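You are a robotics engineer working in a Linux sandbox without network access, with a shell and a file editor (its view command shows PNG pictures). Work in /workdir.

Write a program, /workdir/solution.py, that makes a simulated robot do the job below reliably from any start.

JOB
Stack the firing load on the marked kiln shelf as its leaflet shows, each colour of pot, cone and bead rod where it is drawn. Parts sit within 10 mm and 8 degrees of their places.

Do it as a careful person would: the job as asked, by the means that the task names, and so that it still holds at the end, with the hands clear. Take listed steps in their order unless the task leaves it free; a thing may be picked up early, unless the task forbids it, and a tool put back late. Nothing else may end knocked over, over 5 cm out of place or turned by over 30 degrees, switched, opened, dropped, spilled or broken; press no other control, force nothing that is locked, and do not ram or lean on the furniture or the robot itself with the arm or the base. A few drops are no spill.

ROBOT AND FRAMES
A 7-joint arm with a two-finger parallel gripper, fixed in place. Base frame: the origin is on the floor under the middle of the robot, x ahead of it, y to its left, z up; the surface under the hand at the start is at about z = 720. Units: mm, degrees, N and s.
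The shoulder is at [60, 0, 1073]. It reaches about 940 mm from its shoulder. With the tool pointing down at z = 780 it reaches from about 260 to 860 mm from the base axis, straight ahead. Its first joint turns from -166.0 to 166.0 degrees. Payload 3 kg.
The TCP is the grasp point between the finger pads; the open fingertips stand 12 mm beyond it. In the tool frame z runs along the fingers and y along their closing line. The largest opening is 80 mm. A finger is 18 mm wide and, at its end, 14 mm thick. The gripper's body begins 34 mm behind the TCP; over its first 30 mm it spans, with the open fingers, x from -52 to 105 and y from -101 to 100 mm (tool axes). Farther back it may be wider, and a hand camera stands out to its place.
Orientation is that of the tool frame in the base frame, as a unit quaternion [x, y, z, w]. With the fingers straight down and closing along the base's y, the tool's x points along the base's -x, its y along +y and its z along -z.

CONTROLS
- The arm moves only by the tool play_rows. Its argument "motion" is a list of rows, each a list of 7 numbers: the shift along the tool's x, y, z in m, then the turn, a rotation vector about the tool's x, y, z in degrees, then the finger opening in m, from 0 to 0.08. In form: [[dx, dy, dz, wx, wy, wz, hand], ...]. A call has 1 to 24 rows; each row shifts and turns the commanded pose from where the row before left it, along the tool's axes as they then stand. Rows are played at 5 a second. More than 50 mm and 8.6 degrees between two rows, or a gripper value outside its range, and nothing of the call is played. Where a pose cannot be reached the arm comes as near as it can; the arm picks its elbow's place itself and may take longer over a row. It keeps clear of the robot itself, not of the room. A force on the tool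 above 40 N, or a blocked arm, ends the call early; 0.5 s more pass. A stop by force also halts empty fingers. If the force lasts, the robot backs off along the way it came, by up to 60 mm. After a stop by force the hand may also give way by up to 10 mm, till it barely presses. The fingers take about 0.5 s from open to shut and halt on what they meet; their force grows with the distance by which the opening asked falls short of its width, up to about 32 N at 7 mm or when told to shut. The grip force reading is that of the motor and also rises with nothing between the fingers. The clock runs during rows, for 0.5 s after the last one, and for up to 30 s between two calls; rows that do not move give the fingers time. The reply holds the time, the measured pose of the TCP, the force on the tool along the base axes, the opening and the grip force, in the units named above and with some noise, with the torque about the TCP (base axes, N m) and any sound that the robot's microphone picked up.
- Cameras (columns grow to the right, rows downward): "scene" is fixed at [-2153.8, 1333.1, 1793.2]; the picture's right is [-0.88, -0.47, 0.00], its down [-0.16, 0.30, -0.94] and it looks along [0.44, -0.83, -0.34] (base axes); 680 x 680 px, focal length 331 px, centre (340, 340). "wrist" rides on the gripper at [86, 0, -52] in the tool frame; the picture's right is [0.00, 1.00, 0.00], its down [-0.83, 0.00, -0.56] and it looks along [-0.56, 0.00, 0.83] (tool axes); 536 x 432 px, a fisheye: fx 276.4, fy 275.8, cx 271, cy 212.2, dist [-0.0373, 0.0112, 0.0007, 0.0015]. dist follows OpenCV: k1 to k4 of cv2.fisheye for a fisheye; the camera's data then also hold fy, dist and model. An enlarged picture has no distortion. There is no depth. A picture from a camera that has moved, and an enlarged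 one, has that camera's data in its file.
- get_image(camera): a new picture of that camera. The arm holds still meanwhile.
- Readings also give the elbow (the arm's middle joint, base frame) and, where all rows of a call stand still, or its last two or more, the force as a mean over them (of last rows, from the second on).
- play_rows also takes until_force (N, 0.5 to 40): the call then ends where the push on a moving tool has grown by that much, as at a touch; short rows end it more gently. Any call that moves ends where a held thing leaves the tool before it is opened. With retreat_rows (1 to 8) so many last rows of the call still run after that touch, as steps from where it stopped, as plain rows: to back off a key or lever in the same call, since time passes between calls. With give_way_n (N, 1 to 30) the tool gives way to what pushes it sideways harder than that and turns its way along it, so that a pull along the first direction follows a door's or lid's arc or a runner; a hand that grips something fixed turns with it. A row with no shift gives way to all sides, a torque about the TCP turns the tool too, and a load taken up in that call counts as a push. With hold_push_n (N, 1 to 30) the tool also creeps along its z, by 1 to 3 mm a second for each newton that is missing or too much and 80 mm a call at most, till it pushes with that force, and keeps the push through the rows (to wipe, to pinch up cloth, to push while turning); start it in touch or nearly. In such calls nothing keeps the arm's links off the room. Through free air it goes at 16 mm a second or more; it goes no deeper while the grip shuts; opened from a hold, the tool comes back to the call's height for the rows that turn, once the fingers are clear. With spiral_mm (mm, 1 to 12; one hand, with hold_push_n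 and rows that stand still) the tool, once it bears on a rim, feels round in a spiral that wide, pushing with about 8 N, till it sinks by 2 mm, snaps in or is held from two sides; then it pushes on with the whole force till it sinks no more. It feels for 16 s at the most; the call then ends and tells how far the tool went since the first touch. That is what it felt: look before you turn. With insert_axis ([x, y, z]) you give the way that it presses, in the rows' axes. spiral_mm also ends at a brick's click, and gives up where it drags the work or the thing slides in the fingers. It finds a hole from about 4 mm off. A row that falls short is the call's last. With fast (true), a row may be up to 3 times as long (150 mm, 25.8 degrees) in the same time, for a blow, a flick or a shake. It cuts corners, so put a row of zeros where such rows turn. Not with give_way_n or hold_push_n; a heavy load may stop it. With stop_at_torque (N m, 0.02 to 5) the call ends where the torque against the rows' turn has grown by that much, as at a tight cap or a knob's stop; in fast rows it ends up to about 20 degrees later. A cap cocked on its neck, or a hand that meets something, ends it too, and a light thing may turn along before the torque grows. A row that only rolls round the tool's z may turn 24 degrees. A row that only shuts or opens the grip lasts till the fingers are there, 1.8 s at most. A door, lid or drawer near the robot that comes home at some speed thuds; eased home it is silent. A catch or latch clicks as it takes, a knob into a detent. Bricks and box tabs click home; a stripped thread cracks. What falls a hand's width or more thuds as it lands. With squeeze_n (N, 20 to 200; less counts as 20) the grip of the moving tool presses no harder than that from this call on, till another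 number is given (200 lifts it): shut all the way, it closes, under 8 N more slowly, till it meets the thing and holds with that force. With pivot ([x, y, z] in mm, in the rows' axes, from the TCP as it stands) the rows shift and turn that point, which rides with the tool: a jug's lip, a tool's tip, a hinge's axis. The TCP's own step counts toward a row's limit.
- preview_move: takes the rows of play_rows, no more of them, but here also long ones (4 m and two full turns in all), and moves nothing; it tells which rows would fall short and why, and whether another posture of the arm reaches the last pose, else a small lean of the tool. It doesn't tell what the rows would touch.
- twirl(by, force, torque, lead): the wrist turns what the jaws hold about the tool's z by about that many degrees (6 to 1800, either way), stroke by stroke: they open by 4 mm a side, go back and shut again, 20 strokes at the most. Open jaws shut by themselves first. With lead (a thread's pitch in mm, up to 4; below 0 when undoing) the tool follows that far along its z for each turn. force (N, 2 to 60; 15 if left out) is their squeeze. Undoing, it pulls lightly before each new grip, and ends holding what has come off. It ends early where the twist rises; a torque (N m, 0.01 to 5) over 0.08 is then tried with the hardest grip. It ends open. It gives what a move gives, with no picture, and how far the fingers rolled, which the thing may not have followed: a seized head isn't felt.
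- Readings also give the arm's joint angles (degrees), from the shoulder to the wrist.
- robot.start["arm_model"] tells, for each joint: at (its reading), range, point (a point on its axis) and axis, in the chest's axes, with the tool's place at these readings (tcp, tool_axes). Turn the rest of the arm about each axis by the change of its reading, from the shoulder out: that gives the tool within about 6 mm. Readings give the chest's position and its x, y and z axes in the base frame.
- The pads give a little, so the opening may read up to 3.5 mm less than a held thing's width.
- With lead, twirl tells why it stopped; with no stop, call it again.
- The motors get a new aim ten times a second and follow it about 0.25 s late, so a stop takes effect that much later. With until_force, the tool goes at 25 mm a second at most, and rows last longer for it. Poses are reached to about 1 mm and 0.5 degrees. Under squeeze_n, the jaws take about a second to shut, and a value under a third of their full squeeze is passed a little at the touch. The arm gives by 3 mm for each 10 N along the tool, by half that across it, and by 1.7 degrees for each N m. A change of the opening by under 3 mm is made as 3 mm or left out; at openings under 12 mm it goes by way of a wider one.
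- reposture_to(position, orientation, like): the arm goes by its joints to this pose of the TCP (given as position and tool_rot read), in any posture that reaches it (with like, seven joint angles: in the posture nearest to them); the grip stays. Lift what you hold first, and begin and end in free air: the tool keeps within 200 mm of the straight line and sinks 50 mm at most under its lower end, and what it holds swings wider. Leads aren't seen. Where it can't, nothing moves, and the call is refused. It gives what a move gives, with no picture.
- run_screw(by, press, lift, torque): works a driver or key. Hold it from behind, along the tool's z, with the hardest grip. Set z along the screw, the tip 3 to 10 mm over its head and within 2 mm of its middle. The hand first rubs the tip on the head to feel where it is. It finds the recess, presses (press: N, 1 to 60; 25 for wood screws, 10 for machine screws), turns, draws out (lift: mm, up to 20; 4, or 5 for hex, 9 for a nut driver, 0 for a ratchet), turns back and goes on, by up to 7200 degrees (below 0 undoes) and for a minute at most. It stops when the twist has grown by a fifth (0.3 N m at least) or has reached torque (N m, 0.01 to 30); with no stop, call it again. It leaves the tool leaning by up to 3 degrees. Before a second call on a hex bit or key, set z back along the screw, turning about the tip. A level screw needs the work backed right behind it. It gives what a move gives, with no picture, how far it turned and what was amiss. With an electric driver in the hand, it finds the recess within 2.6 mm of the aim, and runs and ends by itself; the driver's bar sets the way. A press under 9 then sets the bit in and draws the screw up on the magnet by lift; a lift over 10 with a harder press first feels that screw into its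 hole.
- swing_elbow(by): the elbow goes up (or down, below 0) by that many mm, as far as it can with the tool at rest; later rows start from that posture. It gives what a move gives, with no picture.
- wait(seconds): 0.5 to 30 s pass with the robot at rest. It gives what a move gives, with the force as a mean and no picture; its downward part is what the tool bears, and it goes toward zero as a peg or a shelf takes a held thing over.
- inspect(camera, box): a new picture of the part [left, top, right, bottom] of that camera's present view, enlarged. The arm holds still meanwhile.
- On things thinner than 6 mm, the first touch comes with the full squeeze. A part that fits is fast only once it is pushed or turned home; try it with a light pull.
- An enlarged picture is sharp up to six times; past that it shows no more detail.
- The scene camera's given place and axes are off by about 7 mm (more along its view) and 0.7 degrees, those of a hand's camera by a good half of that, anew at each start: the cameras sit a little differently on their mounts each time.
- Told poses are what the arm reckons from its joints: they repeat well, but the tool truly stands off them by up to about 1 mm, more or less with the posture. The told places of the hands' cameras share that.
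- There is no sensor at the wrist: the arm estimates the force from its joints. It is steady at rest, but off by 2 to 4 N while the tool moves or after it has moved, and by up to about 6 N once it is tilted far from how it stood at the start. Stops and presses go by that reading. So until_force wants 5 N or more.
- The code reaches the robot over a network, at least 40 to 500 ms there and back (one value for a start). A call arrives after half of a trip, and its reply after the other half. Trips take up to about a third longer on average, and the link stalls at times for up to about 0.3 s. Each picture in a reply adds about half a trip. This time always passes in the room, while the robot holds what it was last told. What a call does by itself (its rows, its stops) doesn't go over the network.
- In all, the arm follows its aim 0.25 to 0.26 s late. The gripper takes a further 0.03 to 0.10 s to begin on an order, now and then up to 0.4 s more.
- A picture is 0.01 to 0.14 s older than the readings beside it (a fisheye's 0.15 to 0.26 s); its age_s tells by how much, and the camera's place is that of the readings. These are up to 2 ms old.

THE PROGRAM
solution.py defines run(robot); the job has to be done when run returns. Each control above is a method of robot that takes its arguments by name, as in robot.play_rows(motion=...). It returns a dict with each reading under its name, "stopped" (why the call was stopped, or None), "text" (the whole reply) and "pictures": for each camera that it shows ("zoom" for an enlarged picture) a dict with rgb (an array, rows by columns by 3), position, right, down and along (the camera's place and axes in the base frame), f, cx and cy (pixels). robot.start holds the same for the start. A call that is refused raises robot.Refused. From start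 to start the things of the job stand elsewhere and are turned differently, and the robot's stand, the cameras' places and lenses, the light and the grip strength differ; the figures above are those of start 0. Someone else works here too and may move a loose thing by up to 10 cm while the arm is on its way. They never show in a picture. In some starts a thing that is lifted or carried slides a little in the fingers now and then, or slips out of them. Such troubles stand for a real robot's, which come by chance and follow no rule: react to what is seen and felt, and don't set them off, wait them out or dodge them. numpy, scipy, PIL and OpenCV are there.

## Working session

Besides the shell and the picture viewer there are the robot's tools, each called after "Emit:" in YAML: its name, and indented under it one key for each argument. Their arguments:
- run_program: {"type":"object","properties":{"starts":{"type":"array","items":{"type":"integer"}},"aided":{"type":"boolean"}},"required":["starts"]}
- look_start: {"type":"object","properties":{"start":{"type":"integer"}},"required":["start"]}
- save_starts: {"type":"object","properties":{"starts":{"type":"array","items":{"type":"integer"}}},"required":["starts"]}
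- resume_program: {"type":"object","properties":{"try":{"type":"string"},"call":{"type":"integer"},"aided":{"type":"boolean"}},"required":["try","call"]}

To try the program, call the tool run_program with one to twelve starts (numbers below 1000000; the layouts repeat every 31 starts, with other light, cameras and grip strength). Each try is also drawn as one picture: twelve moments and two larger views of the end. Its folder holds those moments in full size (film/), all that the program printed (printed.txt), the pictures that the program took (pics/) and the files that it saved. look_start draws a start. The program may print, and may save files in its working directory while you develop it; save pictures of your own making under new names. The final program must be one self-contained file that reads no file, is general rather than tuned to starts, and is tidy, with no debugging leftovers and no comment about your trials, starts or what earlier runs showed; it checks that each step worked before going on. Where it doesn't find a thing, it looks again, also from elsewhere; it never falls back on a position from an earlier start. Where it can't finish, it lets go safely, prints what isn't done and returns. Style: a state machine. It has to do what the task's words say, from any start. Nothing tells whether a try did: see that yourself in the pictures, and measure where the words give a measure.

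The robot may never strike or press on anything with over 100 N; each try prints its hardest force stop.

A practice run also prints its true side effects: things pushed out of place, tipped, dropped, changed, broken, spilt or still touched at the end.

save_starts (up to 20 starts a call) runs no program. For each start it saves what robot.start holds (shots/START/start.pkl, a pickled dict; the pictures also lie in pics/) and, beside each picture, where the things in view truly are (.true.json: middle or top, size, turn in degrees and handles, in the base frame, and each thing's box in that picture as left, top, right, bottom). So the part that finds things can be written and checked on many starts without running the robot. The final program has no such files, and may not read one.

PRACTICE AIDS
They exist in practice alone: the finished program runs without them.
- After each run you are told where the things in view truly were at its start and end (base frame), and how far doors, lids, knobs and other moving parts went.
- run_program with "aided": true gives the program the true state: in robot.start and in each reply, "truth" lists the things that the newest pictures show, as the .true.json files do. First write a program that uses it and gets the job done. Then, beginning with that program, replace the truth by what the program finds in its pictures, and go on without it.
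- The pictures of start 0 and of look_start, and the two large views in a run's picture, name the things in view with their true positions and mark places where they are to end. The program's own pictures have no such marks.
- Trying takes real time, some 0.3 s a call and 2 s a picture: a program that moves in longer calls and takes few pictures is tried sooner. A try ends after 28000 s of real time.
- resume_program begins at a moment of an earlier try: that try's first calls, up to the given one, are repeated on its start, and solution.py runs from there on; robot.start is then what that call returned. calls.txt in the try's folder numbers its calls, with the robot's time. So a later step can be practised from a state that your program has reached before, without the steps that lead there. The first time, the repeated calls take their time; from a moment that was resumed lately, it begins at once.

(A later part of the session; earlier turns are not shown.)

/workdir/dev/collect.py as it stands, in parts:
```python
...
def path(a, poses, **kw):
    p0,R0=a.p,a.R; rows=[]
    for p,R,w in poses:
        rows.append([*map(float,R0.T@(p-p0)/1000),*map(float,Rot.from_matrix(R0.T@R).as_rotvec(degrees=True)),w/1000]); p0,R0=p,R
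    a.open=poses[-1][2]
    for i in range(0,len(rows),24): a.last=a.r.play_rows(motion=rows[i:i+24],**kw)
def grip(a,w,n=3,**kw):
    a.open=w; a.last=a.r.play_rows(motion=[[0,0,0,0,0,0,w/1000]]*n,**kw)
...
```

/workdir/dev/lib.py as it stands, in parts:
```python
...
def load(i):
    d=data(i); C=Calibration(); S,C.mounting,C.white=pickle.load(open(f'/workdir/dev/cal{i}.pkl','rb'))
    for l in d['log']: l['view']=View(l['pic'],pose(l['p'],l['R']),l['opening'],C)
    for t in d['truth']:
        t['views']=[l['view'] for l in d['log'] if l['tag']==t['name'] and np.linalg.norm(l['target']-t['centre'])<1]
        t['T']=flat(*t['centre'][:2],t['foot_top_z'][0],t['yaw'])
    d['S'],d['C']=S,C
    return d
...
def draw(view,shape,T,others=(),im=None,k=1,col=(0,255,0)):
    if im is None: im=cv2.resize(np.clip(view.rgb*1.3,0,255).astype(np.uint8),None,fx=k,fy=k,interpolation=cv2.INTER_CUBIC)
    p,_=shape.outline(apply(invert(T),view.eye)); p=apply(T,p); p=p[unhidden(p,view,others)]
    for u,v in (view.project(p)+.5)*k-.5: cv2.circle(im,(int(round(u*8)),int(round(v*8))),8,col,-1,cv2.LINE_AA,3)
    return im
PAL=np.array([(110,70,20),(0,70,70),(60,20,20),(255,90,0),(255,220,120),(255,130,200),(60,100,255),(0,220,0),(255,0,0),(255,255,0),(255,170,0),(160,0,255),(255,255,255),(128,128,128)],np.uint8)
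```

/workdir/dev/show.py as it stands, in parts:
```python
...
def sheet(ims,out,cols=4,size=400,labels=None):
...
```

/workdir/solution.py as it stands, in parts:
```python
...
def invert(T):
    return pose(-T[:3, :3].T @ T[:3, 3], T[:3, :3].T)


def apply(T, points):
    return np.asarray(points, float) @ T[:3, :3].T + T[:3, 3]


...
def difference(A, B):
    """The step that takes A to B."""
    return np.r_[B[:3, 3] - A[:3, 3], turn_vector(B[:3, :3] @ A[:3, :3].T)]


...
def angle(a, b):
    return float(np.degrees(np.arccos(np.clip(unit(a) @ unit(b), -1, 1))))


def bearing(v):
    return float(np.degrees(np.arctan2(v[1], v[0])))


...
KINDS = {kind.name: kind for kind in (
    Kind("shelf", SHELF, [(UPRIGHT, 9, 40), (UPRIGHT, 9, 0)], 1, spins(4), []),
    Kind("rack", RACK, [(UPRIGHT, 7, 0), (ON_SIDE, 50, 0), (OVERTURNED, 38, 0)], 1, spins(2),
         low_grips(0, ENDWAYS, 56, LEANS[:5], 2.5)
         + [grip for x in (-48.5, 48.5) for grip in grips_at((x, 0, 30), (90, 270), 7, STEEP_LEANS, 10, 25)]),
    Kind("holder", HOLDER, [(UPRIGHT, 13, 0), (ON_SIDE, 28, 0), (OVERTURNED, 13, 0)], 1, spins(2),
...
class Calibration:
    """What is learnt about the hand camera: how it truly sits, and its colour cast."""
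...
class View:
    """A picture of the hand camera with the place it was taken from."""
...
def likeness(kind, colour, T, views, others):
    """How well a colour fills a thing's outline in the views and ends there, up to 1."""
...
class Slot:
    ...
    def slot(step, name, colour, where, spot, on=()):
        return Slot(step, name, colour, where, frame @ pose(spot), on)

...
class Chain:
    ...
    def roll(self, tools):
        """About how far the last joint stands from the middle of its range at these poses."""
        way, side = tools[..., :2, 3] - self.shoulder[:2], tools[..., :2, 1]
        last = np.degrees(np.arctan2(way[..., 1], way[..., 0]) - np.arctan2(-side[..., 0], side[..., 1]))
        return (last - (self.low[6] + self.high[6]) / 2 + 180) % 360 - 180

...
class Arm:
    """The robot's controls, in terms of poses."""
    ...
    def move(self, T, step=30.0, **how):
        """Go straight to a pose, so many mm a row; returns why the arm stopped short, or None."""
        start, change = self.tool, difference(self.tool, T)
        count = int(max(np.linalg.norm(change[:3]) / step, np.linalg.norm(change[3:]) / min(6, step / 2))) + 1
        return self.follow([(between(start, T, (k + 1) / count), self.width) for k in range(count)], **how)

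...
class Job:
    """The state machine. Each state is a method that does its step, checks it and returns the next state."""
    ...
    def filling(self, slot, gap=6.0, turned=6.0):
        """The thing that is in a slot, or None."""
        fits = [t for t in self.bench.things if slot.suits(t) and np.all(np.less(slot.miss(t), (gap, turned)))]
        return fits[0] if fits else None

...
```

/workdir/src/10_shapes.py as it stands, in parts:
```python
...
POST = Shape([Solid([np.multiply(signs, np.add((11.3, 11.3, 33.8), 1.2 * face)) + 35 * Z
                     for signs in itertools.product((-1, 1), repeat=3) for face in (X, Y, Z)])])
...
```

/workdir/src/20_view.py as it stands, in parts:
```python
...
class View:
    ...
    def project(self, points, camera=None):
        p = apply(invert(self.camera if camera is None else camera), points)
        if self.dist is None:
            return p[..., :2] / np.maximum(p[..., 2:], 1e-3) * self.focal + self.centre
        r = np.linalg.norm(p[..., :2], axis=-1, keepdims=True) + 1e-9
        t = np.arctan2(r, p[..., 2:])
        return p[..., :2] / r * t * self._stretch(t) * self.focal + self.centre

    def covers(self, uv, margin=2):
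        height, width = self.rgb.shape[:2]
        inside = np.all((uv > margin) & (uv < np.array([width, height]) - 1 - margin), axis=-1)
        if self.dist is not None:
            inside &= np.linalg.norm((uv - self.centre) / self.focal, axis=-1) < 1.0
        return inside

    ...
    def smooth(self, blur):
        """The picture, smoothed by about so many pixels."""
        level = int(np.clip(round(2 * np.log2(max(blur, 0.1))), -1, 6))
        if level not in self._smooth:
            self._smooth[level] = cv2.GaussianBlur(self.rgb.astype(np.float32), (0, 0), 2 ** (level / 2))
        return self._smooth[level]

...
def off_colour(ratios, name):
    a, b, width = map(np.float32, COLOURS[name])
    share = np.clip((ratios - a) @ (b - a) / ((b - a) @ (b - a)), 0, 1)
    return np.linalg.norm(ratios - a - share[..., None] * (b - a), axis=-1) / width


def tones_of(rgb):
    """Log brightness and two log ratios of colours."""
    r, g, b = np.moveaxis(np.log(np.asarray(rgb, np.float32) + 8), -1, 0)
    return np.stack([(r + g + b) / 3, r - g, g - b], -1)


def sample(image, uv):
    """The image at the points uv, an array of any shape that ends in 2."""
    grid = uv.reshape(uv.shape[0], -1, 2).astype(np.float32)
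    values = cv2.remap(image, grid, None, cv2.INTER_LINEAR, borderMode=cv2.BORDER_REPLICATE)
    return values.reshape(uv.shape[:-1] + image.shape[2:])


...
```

```bash
cd /workdir; ls runs/011_start1 | head; awk '/inspect_load: /{n++} n<2' runs/011_start1/log.txt | cut -c1-190
```

```text
calls.txt
dbg.pkl
film
film.png
log.txt
pics
printed.txt
solution.py
[0 0s/0] find_shelf 
[4 5s/4] calibrate_camera 
[22 34s/20] read_leaflet 
[31 42s/26] survey 
     found 17 
[49 63s/49] make_room 
[49 63s/53] locate PARK holder
     fit#55 clay holder 5s2v m0.95 at [ -35.2 -167.4   -8.5] tilt 0.2 yaw 131.7 err [ 0.5  0.1 -0.3] true tilt 0 yaw -93.0
     fit#55 clay holder 1s2v m0.95 at [ -35.2 -167.4   -8.5] tilt 0.2 yaw 131.7 err [ 0.5  0.1 -0.3] true tilt 0 yaw -93.0
[55 86s/64] plan 
     cost 0.1 tilts 0 0 roll 1 25 open 50 44 park True
[55 86s/64] pick 
     fit#58 clay holder 1s1v m0.95 at [ -35.2 -167.5   -8.5] tilt 0.2 yaw 131.7 err [ 0.5  0.  -0.2] true tilt 0 yaw -93.0
     held 33.6 30.2
[68 104s/78] set_down 
     fit#70 clay holder 1s1v m0.93 at [314.2 -35.3  31.8] tilt 0.1 yaw 74.7 err [0.1 0.8 0. ] true tilt 0 yaw -150.0
     stop call 74 play_rows stopped in row 9: the force on the tool changed by as much as was aske z 744.6 F [-1.0, 0.4, -0.7] o 33.6
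     down dz 0.7 slid [ 0.2  0.4 -0.3  0.1  0.  -0.1]
[77 116s/89] verify 
     fit#80 clay holder 1s1v m0.94 at [315.7 -35.   -8.5] tilt 0.4 yaw 74.8 err [ 0.3 -0.2 -0.3] true tilt 0 yaw -150.0
[80 118s/91] make_room 
[80 118s/94] locate clay stilt (left)
     fit#86 clay stilt 2s2v m0.86 at [155.1 -31.3  -8.6] tilt 0.5 yaw 12.7 err [0.3 0.  0.1] true tilt 0 yaw -32.0
     fit#86 clay stilt 6s2v m0.86 at [155.1 -31.3  -8.6] tilt 0.5 yaw 12.7 err [0.3 0.  0.1] true tilt 0 yaw -32.0
[86 129s/100] plan 
     cost 0.3 tilts 1 0 roll 26 -29 open 56 50 park False
[86 129s/100] pick 
     fit#89 clay stilt 1s1v m0.85 at [154.9 -31.4  -8.4] tilt 0.6 yaw 12.6 err [0.1 0.1 0.3] true tilt 0 yaw -32.0
     held 38.4 30.1
[96 144s/111] set_down 
     fit#98 clay stilt 1s1v m0.70 at [-54.8  31.   39.8] tilt 1.3 yaw 90.0 err [-0.2  1.5 -0.5] true tilt 0 yaw 45.0
     stop call 102 play_rows stopped in row 5: the force on the tool changed by as much as was aske z 753.4 F [-1.5, 1.6, -1.7] o 38.4
     down dz 0.9 slid [-0.7 -0.5 -0.  -0.2  1.2  0.1]
[105 155s/121] verify 
     fit#108 clay stilt 1s1v m0.81 at [-53.4  30.1   0.3] tilt 0.3 yaw 89.8 err [0.1 0.7 0.1] true tilt 0 yaw 45.0
[108 158s/123] locate clay stilt (right)
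     fit#114 clay stilt 2s2v m0.90 at [220.9  11.6  -8.4] tilt 0.4 yaw 0.8 err [0.2 0.9 0.3] true tilt 0 yaw 46.0
     fit#114 clay stilt 6s2v m0.91 at [220.9  11.6  -8.4] tilt 0.3 yaw 0.8 err [0.2 0.9 0.3] true tilt 0 yaw 46.0
[114 167s/128] plan 
     cost 1.7 tilts 0 0 roll 3 20 open 56 50 park False
[114 167s/129] pick 
     fit#117 clay stilt 1s1v m0.85 at [221.   11.5  -8.3] tilt 0.3 yaw 0.9 err [0.2 0.7 0.4] true tilt 0 yaw 46.0
     held 38.4 29.6
[126 184s/142] set_down 
     fit#128 clay stilt 1s1v m0.72 at [54.3 29.9 41. ] tilt 1.0 yaw -0.7 err [ 0.3  0.7 -0.3] true tilt 0 yaw 45.0
     stop call 132 play_rows stopped in row 8: the force on the tool changed by as much as was aske z 752.6 F [0.5, -0.8, -1.6] o 38.4
     down dz 0.6 slid [-0.1  0.2 -0.5 -0.1  1.2  0.4]
[135 195s/154] verify 
     fit#138 clay stilt 1s1v m0.81 at [54.2 30.   0.3] tilt 0.4 yaw 0.5 err [0.2 0.6 0. ] true tilt 0 yaw 46.0
[138 197s/156] locate clay stilt (front)
     fit#144 clay stilt 2s2v m0.87 at [322.2  59.5  -8.6] tilt 0.6 yaw -29.5 err [0.6 0.2 0.2] true tilt 0 yaw -164.0
     fit#144 clay stilt 6s2v m0.87 at [322.2  59.5  -8.6] tilt 0.6 yaw -29.5 err [0.6 0.2 0.2] true tilt 0 yaw -164.0
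[144 205s/162] plan 
     cost 3.1 tilts 1 0 roll -17 -20 open 56 50 park False
[144 205s/163] pick 
     fit#147 clay stilt 1s1v m0.86 at [321.9  59.5  -8.4] tilt 0.5 yaw -29.6 err [0.5 0.4 0.4] true tilt 0 yaw -164.0
     held 38.4 30.1
[156 223s/177] set_down 
     fit#158 clay stilt 1s1v m0.61 at [ -0.2 -39.   40. ] tilt 2.0 yaw 0.2 err [-0.1  1.6 -0.3] true tilt 1 yaw -135.0
     fit#158 clay stilt 25s1v m0.62 at [ -0.4 -38.9  39.9] tilt 1.9 yaw 0.2 err [-0.1  1.7 -0.4] true tilt 1 yaw -135.0
     stop call 162 play_rows stopped in row 5: the force on the tool changed by as much as was aske z 753.6 F [-0.7, 1.7, -2.2] o 38.4
     down dz 1.2 slid [-1.  -0.3 -0.1  0.   1.6 -0.3]
[165 234s/186] verify 
     fit#168 clay stilt 1s1v m0.81 at [  0.9 -40.1   0.3] tilt 0.2 yaw -0.3 err [0.  0.7 0. ] true tilt 0 yaw -135.0
[168 236s/188] locate blue pot (left)
     fit#174 blue pot 5s2v m0.75 at [400.4  24.8  -8.8] tilt 28.2 yaw 1.4 err [-0.1 -0.1 -0.8] true tilt 28 yaw 148.0
     fit#174 blue pot 1s2v m0.75 at [400.4  24.8  -8.8] tilt 28.2 yaw 1.3 err [-0.1 -0.1 -0.8] true tilt 28 yaw 148.0
[174 245s/194] plan 
     cost 5.6 tilts 14 15 roll 82 1 open 63.5 57.5 park False
[174 245s/194] pick 
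     fit#177 blue pot 1s1v m0.72 at [400.2  24.6  -8.6] tilt 28.2 yaw 1.6 err [-0.4 -0.  -0.6] true tilt 28 yaw 148.0
     held 44.4 29.8
[186 264s/209] set_down 
     fit#188 blue pot 1s1v m0.55 at [-53.8  30.3  56.7] tilt 0.2 yaw 120.9 err [0.  0.1 1.9] true tilt 0 yaw -94.0
     fit#188 blue pot 25s1v m0.74 at [-53.8  30.2  54.9] tilt 4.4 yaw 120.4 err [-0.   1.5  0.1] true tilt 0 yaw -94.0
     stop call 192 play_rows stopped in row 7: the force on the tool changed by as much as was aske z 777.2 F [1.0, 2.6, -1.6] o 44.4
     down dz 1.4 slid [ 0.5 -0.4 -0.4 -0.1  4.4 -0.1]
[195 275s/220] verify 
     fit#198 blue pot 1s1v m0.76 at [-53.9  30.   15.6] tilt 0.1 yaw 121.2 err [ 0.7  0.1 -0.2] true tilt 0 yaw -94.0
[198 278s/222] locate green pot (right)
     fit#204 green pot 2s2v m0.78 at [165.   69.6  -8.4] tilt 0.2 yaw -3.8 err [ 0.6  0.4 -0.1] true tilt 0 yaw -45.0
     fit#204 green pot 1s2v m0.78 at [165.   69.6  -8.4] tilt 0.2 yaw -3.7 err [ 0.6  0.4 -0.1] true tilt 0 yaw -45.0
[204 287s/228] plan 
     cost 0.0 tilts 0 0 roll -0 5 open 63.5 57.5 park False
[204 287s/228] pick 
     fit#207 green pot 1s1v m0.76 at [165.   69.6  -8.1] tilt 0.2 yaw -3.3 err [0.6 0.3 0.1] true tilt 0 yaw -45.0
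     held 45.0 30.3
[214 302s/240] set_down 
     fit#216 green pot 1s1v m0.63 at [53.7 29.9 56.4] tilt 1.1 yaw 0.1 err [-0.1 -0.4  1.6] true tilt 0 yaw -41.0
     fit#216 green pot 25s1v m0.73 at [53.8 29.8 55.1] tilt 3.0 yaw 0.1 err [0.2 0.7 0.3] true tilt 0 yaw -41.0
     stop call 220 play_rows stopped in row 7: the force on the tool changed by as much as was aske z 778.0 F [-1.3, 3.0, 0.2] o 45.0
     down dz 1.6 slid [ 0.1 -0.1  0.2 -0.4  3.   0.1]
[223 313s/251] verify 
     fit#226 green pot 1s1v m0.79 at [53.9 31.  15.6] tilt 0.2 yaw 0.8 err [ 0.7  0.6 -0.1] true tilt 0 yaw -41.0
[226 315s/253] locate pink pot (front)
     fit#232 pink pot 2s2v m0.78 at [250.2  69.6  -8.4] tilt 0.2 yaw 7.1 err [-0.1  0.1 -0.1] true tilt 0 yaw -45.0
     fit#232 pink pot 1s2v m0.78 at [250.2  69.6  -8.4] tilt 0.2 yaw 7.2 err [-0.1  0.1 -0.1] true tilt 0 yaw -45.0
[232 324s/259] plan 
     cost 0.0 tilts 0 0 roll -3 -5 open 63.5 57.5 park False
[232 324s/259] pick 
     fit#235 pink pot 1s1v m0.76 at [250.3  69.5  -8.3] tilt 0.2 yaw 7.1 err [-0.2 -0.  -0. ] true tilt 0 yaw -45.0
     held 44.1 30.1
[244 341s/274] set_down 
     fit#246 pink pot 1s1v m0.66 at [  0.8 -40.   56.2] tilt 1.5 yaw 30.4 err [-0.1 -0.6  1.4] true tilt 0 yaw -21.0
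     stop call 250 play_rows stopped in row 6: the force on the tool changed by as much as was aske z 777.5 F [-2.3, 1.6, -0.5] o 44.1
     down dz 2.9 slid [ 0.2 -0.1 -1.6  0.1 -1.5 -0.1]
[253 351s/285] verify 
     fit#256 pink pot 1s1v m0.73 at [ -0.1 -40.   15.7] tilt 0.2 yaw 29.2 err [ 0.4  0.4 -0.1] true tilt 0 yaw -22.0
[256 354s/287] locate tan post (back)
     fit#262 tan post 2s2v m0.88 at [-250.2 -123.8   -9.3] tilt 0.0 yaw 49.4 err [ 0.2  0.9 -1.1] true tilt 0 yaw -86.0
     fit#262 tan post 3s2v m0.88 at [-250.2 -123.8   -9.3] tilt 0.0 yaw 49.4 err [ 0.2  0.9 -1.1] true tilt 0 yaw -86.0
[262 363s/293] plan 
     cost 0.5 tilts 0 0 roll 21 41 open 41 35 park False
[262 363s/293] pick 
     fit#265 tan post 1s1v m0.90 at [-250.4 -123.7   -9.1] tilt 0.2 yaw 49.3 err [ 0.1  1.2 -0.9] true tilt 0 yaw -86.0
     held 24.9 30.0
[274 380s/307] set_down 
     fit#276 tan post 1s1v m0.75 at [-1.7 67.2 41.7] tilt 1.4 yaw 0.2 err [-0.4  0.  -0.1] true tilt 1 yaw -135.0
     stop call 280 play_rows stopped in row 7: the force on the tool changed by as much as was aske z 799.7 F [0.2, 0.2, -2.7] o 24.9
     down dz 1.3 slid [ 2.1  0.4 -0.9 -0.   1.7 -0.2]
[283 391s/320] verify 
     fit#286 tan post 1s1v m0.94 at [-0.  70.3  0.3] tilt 0.2 yaw -0.1 err [ 0.4  0.6 -0.5] true tilt 0 yaw -135.0
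[286 393s/322] locate tan post (right)
     fit#292 tan post 2s2v m0.92 at [-355.  -109.7   -9.3] tilt 0.1 yaw 86.2 err [ 1.   1.  -1.1] true tilt 0 yaw -49.0
     fit#292 tan post 3s2v m0.92 at [-355.  -109.7   -9.3] tilt 0.1 yaw 86.2 err [ 1.   1.  -1.1] true tilt 0 yaw -49.0
[292 403s/329] plan 
     cost 0.2 tilts 0 0 roll -6 31 open 41 35 park False
[292 403s/329] pick 
     fit#295 tan post 1s1v m0.95 at [-355.3 -109.9   -8.9] tilt 0.3 yaw 86.1 err [ 0.5  1.2 -0.6] true tilt 0 yaw -49.0
     held 24.9 30.3
[304 420s/345] set_down 
     fit#306 tan post 1s1v m0.80 at [ 66.5 -69.7  42.2] tilt 1.4 yaw 0.1 err [0.2 0.  0.4] true tilt 0 yaw -135.0
     stop call 310 play_rows stopped in row 5: the force on the tool changed by as much as was aske z 799.0 F [-1.7, 1.9, -1.3] o 24.9
     down dz 1.5 slid [ 1.3  0.5 -1.8 -0.   1.4 -0.1]
[313 430s/358] verify 
     fit#316 tan post 1s1v m0.81 at [ 68.3 -70.8   0.3] tilt 3.4 yaw 0.3 err [-0.4 -0.3 -0.5] true tilt 0 yaw -135.0
[316 433s/360] locate tan post (left)
     fit#322 tan post 5s2v m0.94 at [-398.3 -188.7   -9.3] tilt 0.0 yaw 157.5 err [ 0.5  0.6 -1.1] true tilt 0 yaw -158.0
     fit#322 tan post 3s2v m0.94 at [-398.3 -188.7   -9.3] tilt 0.1 yaw 157.5 err [ 0.5  0.6 -1. ] true tilt 0 yaw -158.0
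[322 442s/366] plan 
     cost 0.4 tilts 0 0 roll 22 -42 open 41 35 park False
[322 442s/366] pick 
     fit#325 tan post 1s1v m0.96 at [-398.3 -188.8   -9. ] tilt 0.2 yaw 157.5 err [ 0.4  0.8 -0.8] true tilt 0 yaw -158.0
     held 24.9 29.9
[335 462s/382] set_down 
     fit#337 tan post 1s1v m0.78 at [-67.6 -69.6  40.6] tilt 1.8 yaw -179.9 err [ 0.4  0.4 -0.2] true tilt 1 yaw -135.0
     stop call 341 play_rows stopped in row 7: the force on the tool changed by as much as was aske z 799.3 F [-0.6, 0.1, -2.5] o 24.9
     down dz 1.2 slid [ 2.1  0.3 -1.1 -0.9  1.7 -0.3]
[344 472s/392] verify 
     fit#347 tan post 1s1v m0.80 at [-65.8 -68.3   0.4] tilt 4.9 yaw 179.9 err [ 1.8 -0.9 -0.5] true tilt 0 yaw -135.0
[347 475s/394] inspect_load 
     fit#356 blue pot 1s3v m0.73 at [-54.4  30.6  15.3] tilt 0.2 yaw 120.0 err [ 0.8  0.8 -0.5] true tilt 0 yaw -94.0
     fit#356 green pot 1s3v m0.75 at [54.1 31.3 15.5] tilt 0.2 yaw 1.4 err [ 1.   0.6 -0.3] true tilt 0 yaw -41.0
     fit#356 pink pot 1s3v m0.77 at [  0.1 -40.2  15.5] tilt 0.2 yaw 29.0 err [ 0.3  0.2 -0.2] true tilt 0 yaw -22.0
     fit#356 tan post 1s3v m0.83 at [ 0.  70.8  0.2] tilt 0.3 yaw 0.1 err [ 0.7  0.7 -0.5] true tilt 0 yaw -135.0
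     fit#356 tan post 1s3v m0.52 at [ 69.8 -67.4   0.2] tilt 0.6 yaw 0.2 err [ 1.1 -0.1 -0.5] true tilt 0 yaw -135.0
inspect_load: the tan post (right) is no longer in its place
[356 488s/402] recover 
[358 492s/404] survey 
     found 17 [('shelf', -255, 15, 36), ('rack', 123, -155, 13), ('holder', 316, -35, -1), ('cone', -174, -122, 21), ('cone', -135, -155, 20), ('cone', -175, -181, 20), ('rod', 316, -111, 12
[376 514s/425] make_room 
[376 514s/425] inspect_load 
     fit#385 blue pot 1s3v m0.73 at [-54.5  30.6  15.1] tilt 0.2 yaw 119.2 err [ 0.7  0.8 -0.7] true tilt 0 yaw -94.0
     fit#385 green pot 1s3v m0.73 at [54.1 31.2 15.3] tilt 0.1 yaw 1.1 err [ 1.   0.5 -0.4] true tilt 0 yaw -41.0
     fit#385 pink pot 1s3v m0.75 at [  0.  -40.3  15.4] tilt 0.2 yaw 28.8 err [ 0.2  0.2 -0.3] true tilt 0 yaw -22.0
     fit#385 tan post 1s3v m0.83 at [ 0.  70.8  0.1] tilt 0.2 yaw -0.2 err [ 0.7  0.6 -0.7] true tilt 0 yaw -135.0
     fit#385 tan post 1s3v m0.45 at [ 70.1 -66.    0. ] tilt 1.8 yaw 90.0 err [ 1.6  0.2 -0.7] true tilt 0 yaw -135.0
```

View /workdir/runs/011_start1/film.png

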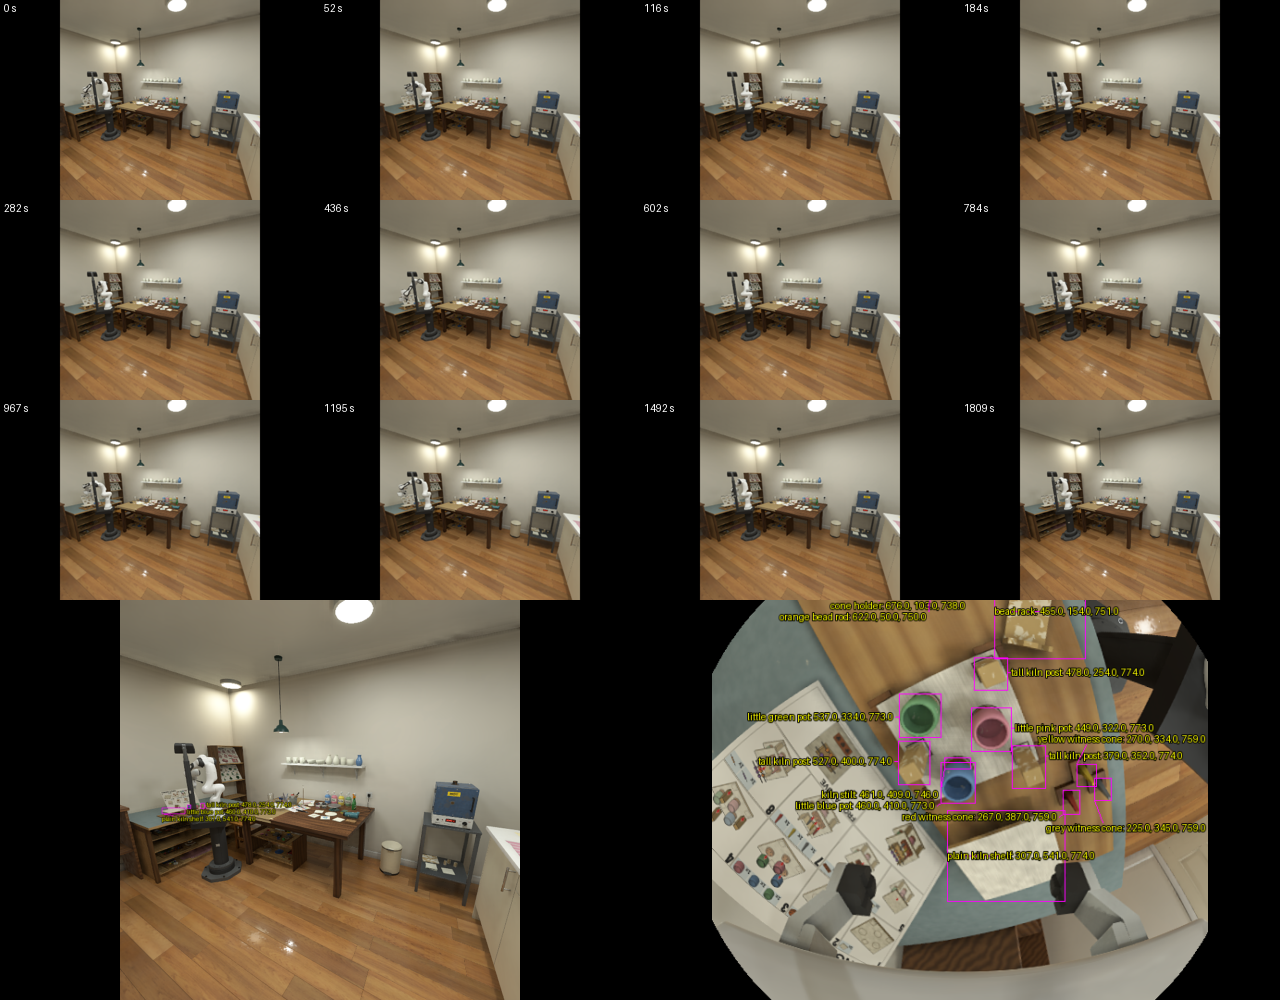

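```bash
cd /workdir; sed -n '1,5p;345,357p' runs/011_start1/calls.txt | cut -c1-150; ls runs/011_start1/pics | sed -n '1,6p'; ls runs/011_start1/pics | wc -l; cat runs/011_start1/pics/$(ls runs/011_start1/pics | grep zoom.json | head -1); cat dev/show.py; du -sh runs; df -h /workdir | tail -1
```

```text
1 1.6 s play_rows
2 4.0 s reposture_to
3 5.0 s wait
4 5.1 s get_image
5 7.6 s reposture_to
345 473.7 s play_rows
346 474.8 s wait
347 474.9 s inspect
348 479.6 s reposture_to
349 480.7 s wait
350 480.8 s inspect
351 483.4 s reposture_to
352 484.5 s wait
353 484.6 s inspect
354 487.1 s reposture_to
355 488.2 s wait
356 488.3 s inspect
357 491.0 s play_rows
000_scene.json
000_scene.png
000_wrist.json
000_wrist.png
005_wrist.json
005_wrist.png
678
{"position": [478.6, 347.5, 1038.8], "right": [-0.7094, 0.7048, -0.0006], "down": [0.7026, 0.7073, 0.0772], "along": [0.0548, 0.0543, -0.9971], "f": 531.0, "cx": 269.1, "cy": 325.5, "age_s": 0.205}import sys,pickle,cv2,numpy as np
def sheet(ims,out,cols=4,size=400,labels=None):
    o=[]
    for i,im in enumerate(ims):
        s=size/max(im.shape[:2]); im=cv2.resize(np.ascontiguousarray(im),None,fx=s,fy=s,interpolation=cv2.INTER_AREA if s<1 else cv2.INTER_CUBIC)
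        if im.ndim==2: im=np.dstack([im]*3)
        b=np.zeros((size,size,3),np.uint8); b[:im.shape[0],:im.shape[1]]=im[:size,:size,::-1]
        if labels: cv2.putText(b,str(labels[i]),(3,14),0,0.5,(0,255,255),1)
        o.append(b)
    while len(o)%cols: o.append(o[0]*0)
    cv2.imwrite(out,np.vstack([np.hstack(o[i:i+cols]) for i in range(0,len(o),cols)]))
if __name__=='__main__':
    d=pickle.load(open(sys.argv[1]+'/data.pkl','rb')); L=d['log'][int(sys.argv[2]):int(sys.argv[3])]
    sheet([l['pic']['rgb'][::-1,::-1] for l in L],'dev/v.png',5,320,[l['tag'] for l in L])
833M	runs
/dev/vda        252G  7.3G   74G   9% /
```

```bash
cd /workdir/dev; export OMP_NUM_THREADS=1; cat > debug.py <<'E'


# ---- development only
import time as _time, traceback as _tb, pickle as _pk, io as _io, os as _os
np.set_printoptions(precision=1, suppress=True, linewidth=200)
_RESUME = None
_D = dict(truth=[], job=None, n=0, pics=0, t0=_time.time(), fits=[], states={})
_SHARED = {**{k: v for k, v in globals().items() if isinstance(v, (Shape, Page))}, **{'kind ' + k: v for k, v in KINDS.items()}}
_IDS = {id(v): k for k, v in _SHARED.items()}
_CLS = {k: v for k, v in globals().items() if isinstance(v, type) and k in 'Bench Thing Slot Move Grip Calibration Chain View'.split()}
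class _P(_pk.Pickler):
    def persistent_id(self, o): return _IDS.get(id(o)) or (('class ' + o.__name__) if isinstance(o, type) and _CLS.get(o.__name__) is o else None)
    def reducer_override(self, o):
        return (object.__new__, (type(o),), o.__dict__) if type(o) in _CLS.values() else NotImplemented
class _U(_pk.Unpickler):
    def persistent_load(self, k): return _CLS[k[6:]] if k.startswith('class ') else _SHARED[k]
def _dumps(o): f = _io.BytesIO(); _P(f).dump(o); return f.getvalue()
def _loads(b): return _U(_io.BytesIO(b)).load()
_call0 = Arm._call
def _call(self, control, **a):
    _D['n'] += 1
    s = _call0(self, control, **a)
    if control in ('inspect', 'get_image'): _D['truth'] = self.reading.get('truth') or []; _D['pics'] += 1
    if s: print('     stop', _D['n'], s[:16] if 'as much as' in s else s[:90], 'z', self.reading['position'][2], 'F', self.reading['ft_force'])
    if self.reading.get('text') and any(w in self.reading['text'].lower() for w in ('thud', 'click', 'crack', 'heard')): print('     sound', _D['n'], self.reading['text'][-200:])
    return s
Arm._call = _call
_bf0 = best_fit
def best_fit(kind, colour, starts, views, others, **how):
    m, T = _bf0(kind, colour, starts, views, others, **how)
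    if views and views[0].dist is None:
        mid = apply(T, kind.shape.middle); ts = [t for t in _D['truth'] if t['name'].endswith(kind.name) and 'marked' not in t['name']]
        e, t = '', None
        if ts:
            t = min(ts, key=lambda t: np.linalg.norm(mid - t['centre'])); e = f"err {mid - t['centre']} true {t['tilt']} {t['yaw']}"
        L = invert(_D['job'].bench.frame) @ T
        print(f"     #{_D['n']} {kind.name} {len(starts)}s{len(views)}v m{m:.2f} {L[:3,3]} t{angle(T[:3,2],Z):.1f} y{bearing(L[:3,0]):.1f} {e}")
        _D['fits'].append(_dumps(dict(n=_D['n'], kind=kind, colour=colour, merit=m, T=T, starts=starts, others=list(others), how=how, truth=t, views=[(v.told, v.tool, v.opening) for v in views])))
    return m, T
def _wrap(name):
    f = getattr(Job, name)
    @functools.wraps(f)
    def g(self):
        _D['job'] = self; a = self.arm
        if name in ('choose', 'plan', 'plan_shelf', 'lift_shelf', 'lay_shelf', 'set_down', 'carry', 'recover', 'pick'):
            _D['states'][_D['n'], name] = _dumps(({k: v for k, v in self.__dict__.items() if k != 'arm'}, a.calibration, a.width, {k: v for k, v in a.reading.items() if k not in ('pictures', 'truth', 'text')}))
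        if name not in ('choose', 'carry', 'release', 'plan', 'make_room', 'verify'):
            print(f"[{_D['n']} {a.reading['clock']:.0f}s] {name}", (('PARK ' + self.thing.kind.name if self.parking else self.slot.title)) if name == 'locate' else '')
        r = f(self)
        if name in ('plan', 'replan') and isinstance(self.move, Move) and r in (self.pick, self.carry):
            m = self.move; p, q = self.thing.pose @ m.grip.tool, m.goal @ m.grip.tool
            print(f"     cost {m.cost:.1f} tilts {angle(p[:3,2],-Z):.0f} {angle(q[:3,2],-Z):.0f} roll {a.chain.roll(p):.0f} {a.chain.roll(q):.0f} open {m.pick_opening} {m.release_opening} park {self.parking}")
        if name == 'pick': print('     held', a.opening)
        if name == 'set_down' and r == self.release: print('     down dz %.1f' % ((a.tool @ self.in_hand)[2,3] - self.move.goal[2,3]), 'slid', difference(invert(self.move.grip.tool), self.in_hand), 'o', a.opening)
        if name == 'survey': print('     found', len(self.bench.things), [(t.kind.name, *apply(invert(self.bench.frame), t.middle).round().astype(int).tolist()) for t in self.bench.things if not any(self.filling(s) is t for s in self.slots)] if self.rounds['survey'] > 1 else '')
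        if name == 'recover':
            _D['troubles'] = _D.get('troubles', 0) + 1
            if _D['troubles'] > _MOST: return self.finish
        return r
    setattr(Job, name, g)
_MOST = 4
for _n, _f in list(vars(Job).items()):
    if callable(_f) and _f.__code__.co_argcount == 1 and _n in 'find_shelf calibrate_camera read_leaflet survey choose make_room locate plan pick carry set_down replan release verify plan_shelf lift_shelf lay_shelf inspect_load recover finish drag'.split(): _wrap(_n)
def run(robot):
    import builtins
    log = open('log.txt', 'w')
    global print
    def print(*a, **k):
        builtins.print(*a, file=log, flush=True)
        if not str(a[0]).startswith(('[', '   ')): builtins.print(f"[{_D['n']}]", *a)
    if _RESUME:
        d = _pk.load(open(_RESUME[0] + '/dbg.pkl', 'rb')); now = dict(robot.start)
        class _R:
            start = d['start']; Refused = robot.Refused
            def __getattr__(s, k): return getattr(robot, k)
        job = Job(_R()); fields, job.arm.calibration, job.arm.width, reading = _loads(d['states'][_RESUME[1:]])
        job.__dict__.update(fields); job.arm.reading.update(reading); job.arm.reading.update(now); _D['n'] = _RESUME[1]
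        job.find_shelf = lambda: setattr(job, 'find_shelf', functools.partial(Job.find_shelf, job)) or getattr(job, _RESUME[2])
        start = d['start']
    else: job = Job(robot); start = {k: v for k, v in robot.start.items() if k != 'truth'}; start['pictures'] = {'wrist': start['pictures']['wrist']}
    try: job.run()
    except Exception: print(_tb.format_exc())
    _pk.dump(dict(fits=_D['fits'], states=_D['states'], start=start, mounting=job.arm.calibration.mounting, white=job.arm.calibration.white, frame=job.bench and job.bench.frame), open('dbg.pkl', 'wb'))
    print('calls', _D['n'], 'pics', _D['pics'], 'real', round(_time.time() - _D['t0']), 'clock', job.arm.reading['clock'])
E
cat > build.sh <<'E'
#!/bin/bash
# build.sh [debug [run call state]]: concatenates src/*.py into solution.py, with dev/debug.py appended if asked
cd /workdir; cat src/*.py ${1:+dev/debug.py} > solution.py
[ -n "$2" ] && sed -i "s#^_RESUME = None#_RESUME = ('/workdir/runs/$2', $3, '$4')#" solution.py
python3 -m py_compile solution.py && wc -l solution.py
E
cat > rv.py <<'E'
# loads the fits and pictures of a run
from lib import *
import json
exec(open('/workdir/dev/debug.py').read().split('_call0 =')[0])
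np.set_printoptions(precision=2,suppress=True,linewidth=170)
class Run:
    def __init__(s,name):
        s.dir=glob.glob(f'/workdir/runs/{name}*')[0]; s.d=pickle.load(open(s.dir+'/dbg.pkl','rb')); s.C=Calibration(); s.C.mounting,s.C.white=s.d['mounting'],s.d['white']; s.frame=s.d['frame']
        s.js={f[:-5]:json.load(open(f)) for f in sorted(glob.glob(s.dir+'/pics/*_[zw]*.json')) if 'true' not in f}
        s.fits=[_loads(f) if isinstance(f,bytes) else dict(n=f[0],kind=KINDS[f[1]],colour=f[2],merit=f[3],T=f[4],views=f[5],others=[],starts=[f[4]],how={},truth=None) for f in s.d['fits']]
    def pic(s,k): return dict(s.js[k],rgb=cv2.imread(k+'.png')[...,::-1].copy())
    def view(s,told,tool,opening,n):
        ks=[k for k,j in s.js.items() if np.abs(np.array(j['position'])-told[:3,3]).max()<.06 and np.abs(np.array(j['along'])-told[:3,2]).max()<2e-3]
        k=min(ks,key=lambda k:abs(int(os.path.basename(k).split('_')[0])-n))
        return View(s.pic(k),tool,opening,s.C)
    def views(s,f): return [s.view(*v,f['n']) for v in f['views']]
    def at(s,n,name=None): return [f for f in s.fits if f['n']==n and (name is None or f['kind'].name==name)]
    def state(s,n,name): return _loads(s.d['states'][n,name])
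if __name__=='__main__':
    r=Run(sys.argv[1]); ims=[]; L=[]
    for a in sys.argv[2:]:
        n,_,i=a.partition(':'); f=r.at(int(n))[int(i or -1)]
        for v in r.views(f):
            ims.append(draw(v,f['kind'].shape,f['T'],f['others'])); L.append(f"{n} m{f['merit']:.2f} l{likeness(f['kind'],f['colour'],f['T'],[v],f['others']):.2f}")
            if os.environ.get('LAB'): ims.append(PAL[v.labels]); L.append('')
    sheet(ims,'/workdir/dev/v.png',min(len(ims),int(os.environ.get('COLS',4))),int(os.environ.get('SIZE',400)),L)
E
LAB=1 python3 rv.py 011 356 276 216 158
```

```text
(no output)
```

View /workdir/dev/v.png

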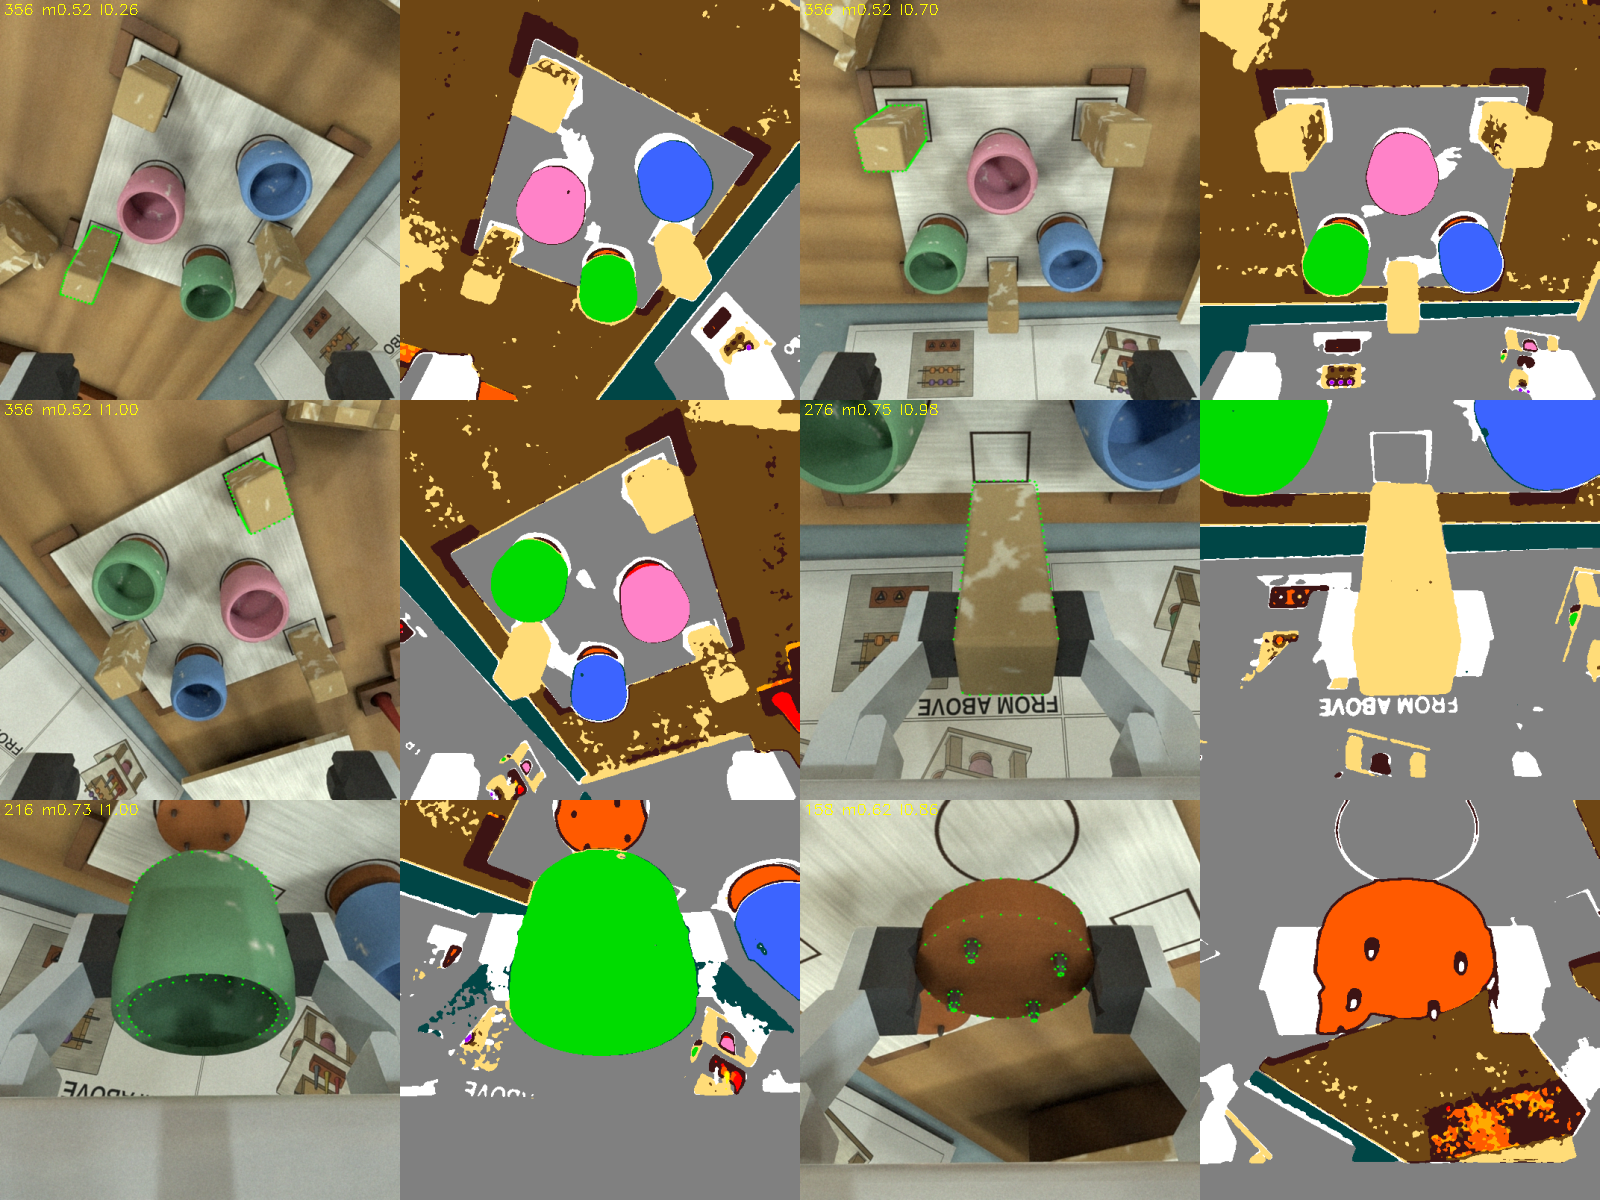

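```bash
cd /workdir/dev; export OMP_NUM_THREADS=1; cat > /tmp/t.py <<'E'
import sys; sys.path.insert(0,'/workdir/dev')
from rv import *
r=Run('011'); f=r.at(356)[-1]
for v in r.views(f):
    P=apply(f['T'],POST.core); t=tones_of(sample(v.smooth(2),v.project(P)[None]))[0,:,1:]-r.C.white
    print(np.percentile(off_colour(t,'tan'),[10,50,90]),np.percentile(off_colour(t,'wood'),[10,50,90]),np.median(t,0))
    P=apply(r.frame,[(u,w,-9) for u in np.arange(-160,161,8) for w in np.arange(-160,-105,8)]); P=P[v.covers(v.project(P))]
    if len(P): t=tones_of(sample(v.smooth(2),v.project(P)[None]))[0,:,1:]-r.C.white; print('  wood',np.percentile(off_colour(t,'tan'),[10,50,90]))
v=r.views(r.at(216)[-1])[0]; H=v.rgb.shape[0]
eye=apply(invert(v.tool),v.eye); print(eye)
for a in range(8,20):
    p=apply(v.tool,eye+100*np.array([-np.cos(np.radians(a)),0,np.sin(np.radians(a))])); print(a,(v.project(p)/H*400).round(),end=';')
E
python3 /tmp/t.py
```

```text
[0.84 1.96 2.43] [0.75 1.25 2.99] [0.19 0.31]
  wood [1.09 3.31 4.31]
[0.23 0.9  2.12] [1.08 2.79 4.14] [0.14 0.29]
  wood [0.62 3.24 4.13]
[0.1  0.45 1.04] [2.26 3.32 3.87] [0.14 0.3 ]
  wood [2.79 3.81 4.76]
[ 85.76  -0.78 -55.57]
8 [202. 385.];9 [202. 373.];10 [202. 360.];11 [202. 349.];12 [202. 337.];13 [202. 326.];14 [202. 316.];15 [202. 305.];16 [202. 295.];17 [202. 286.];18 [202. 276.];19 [202. 267.];
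```

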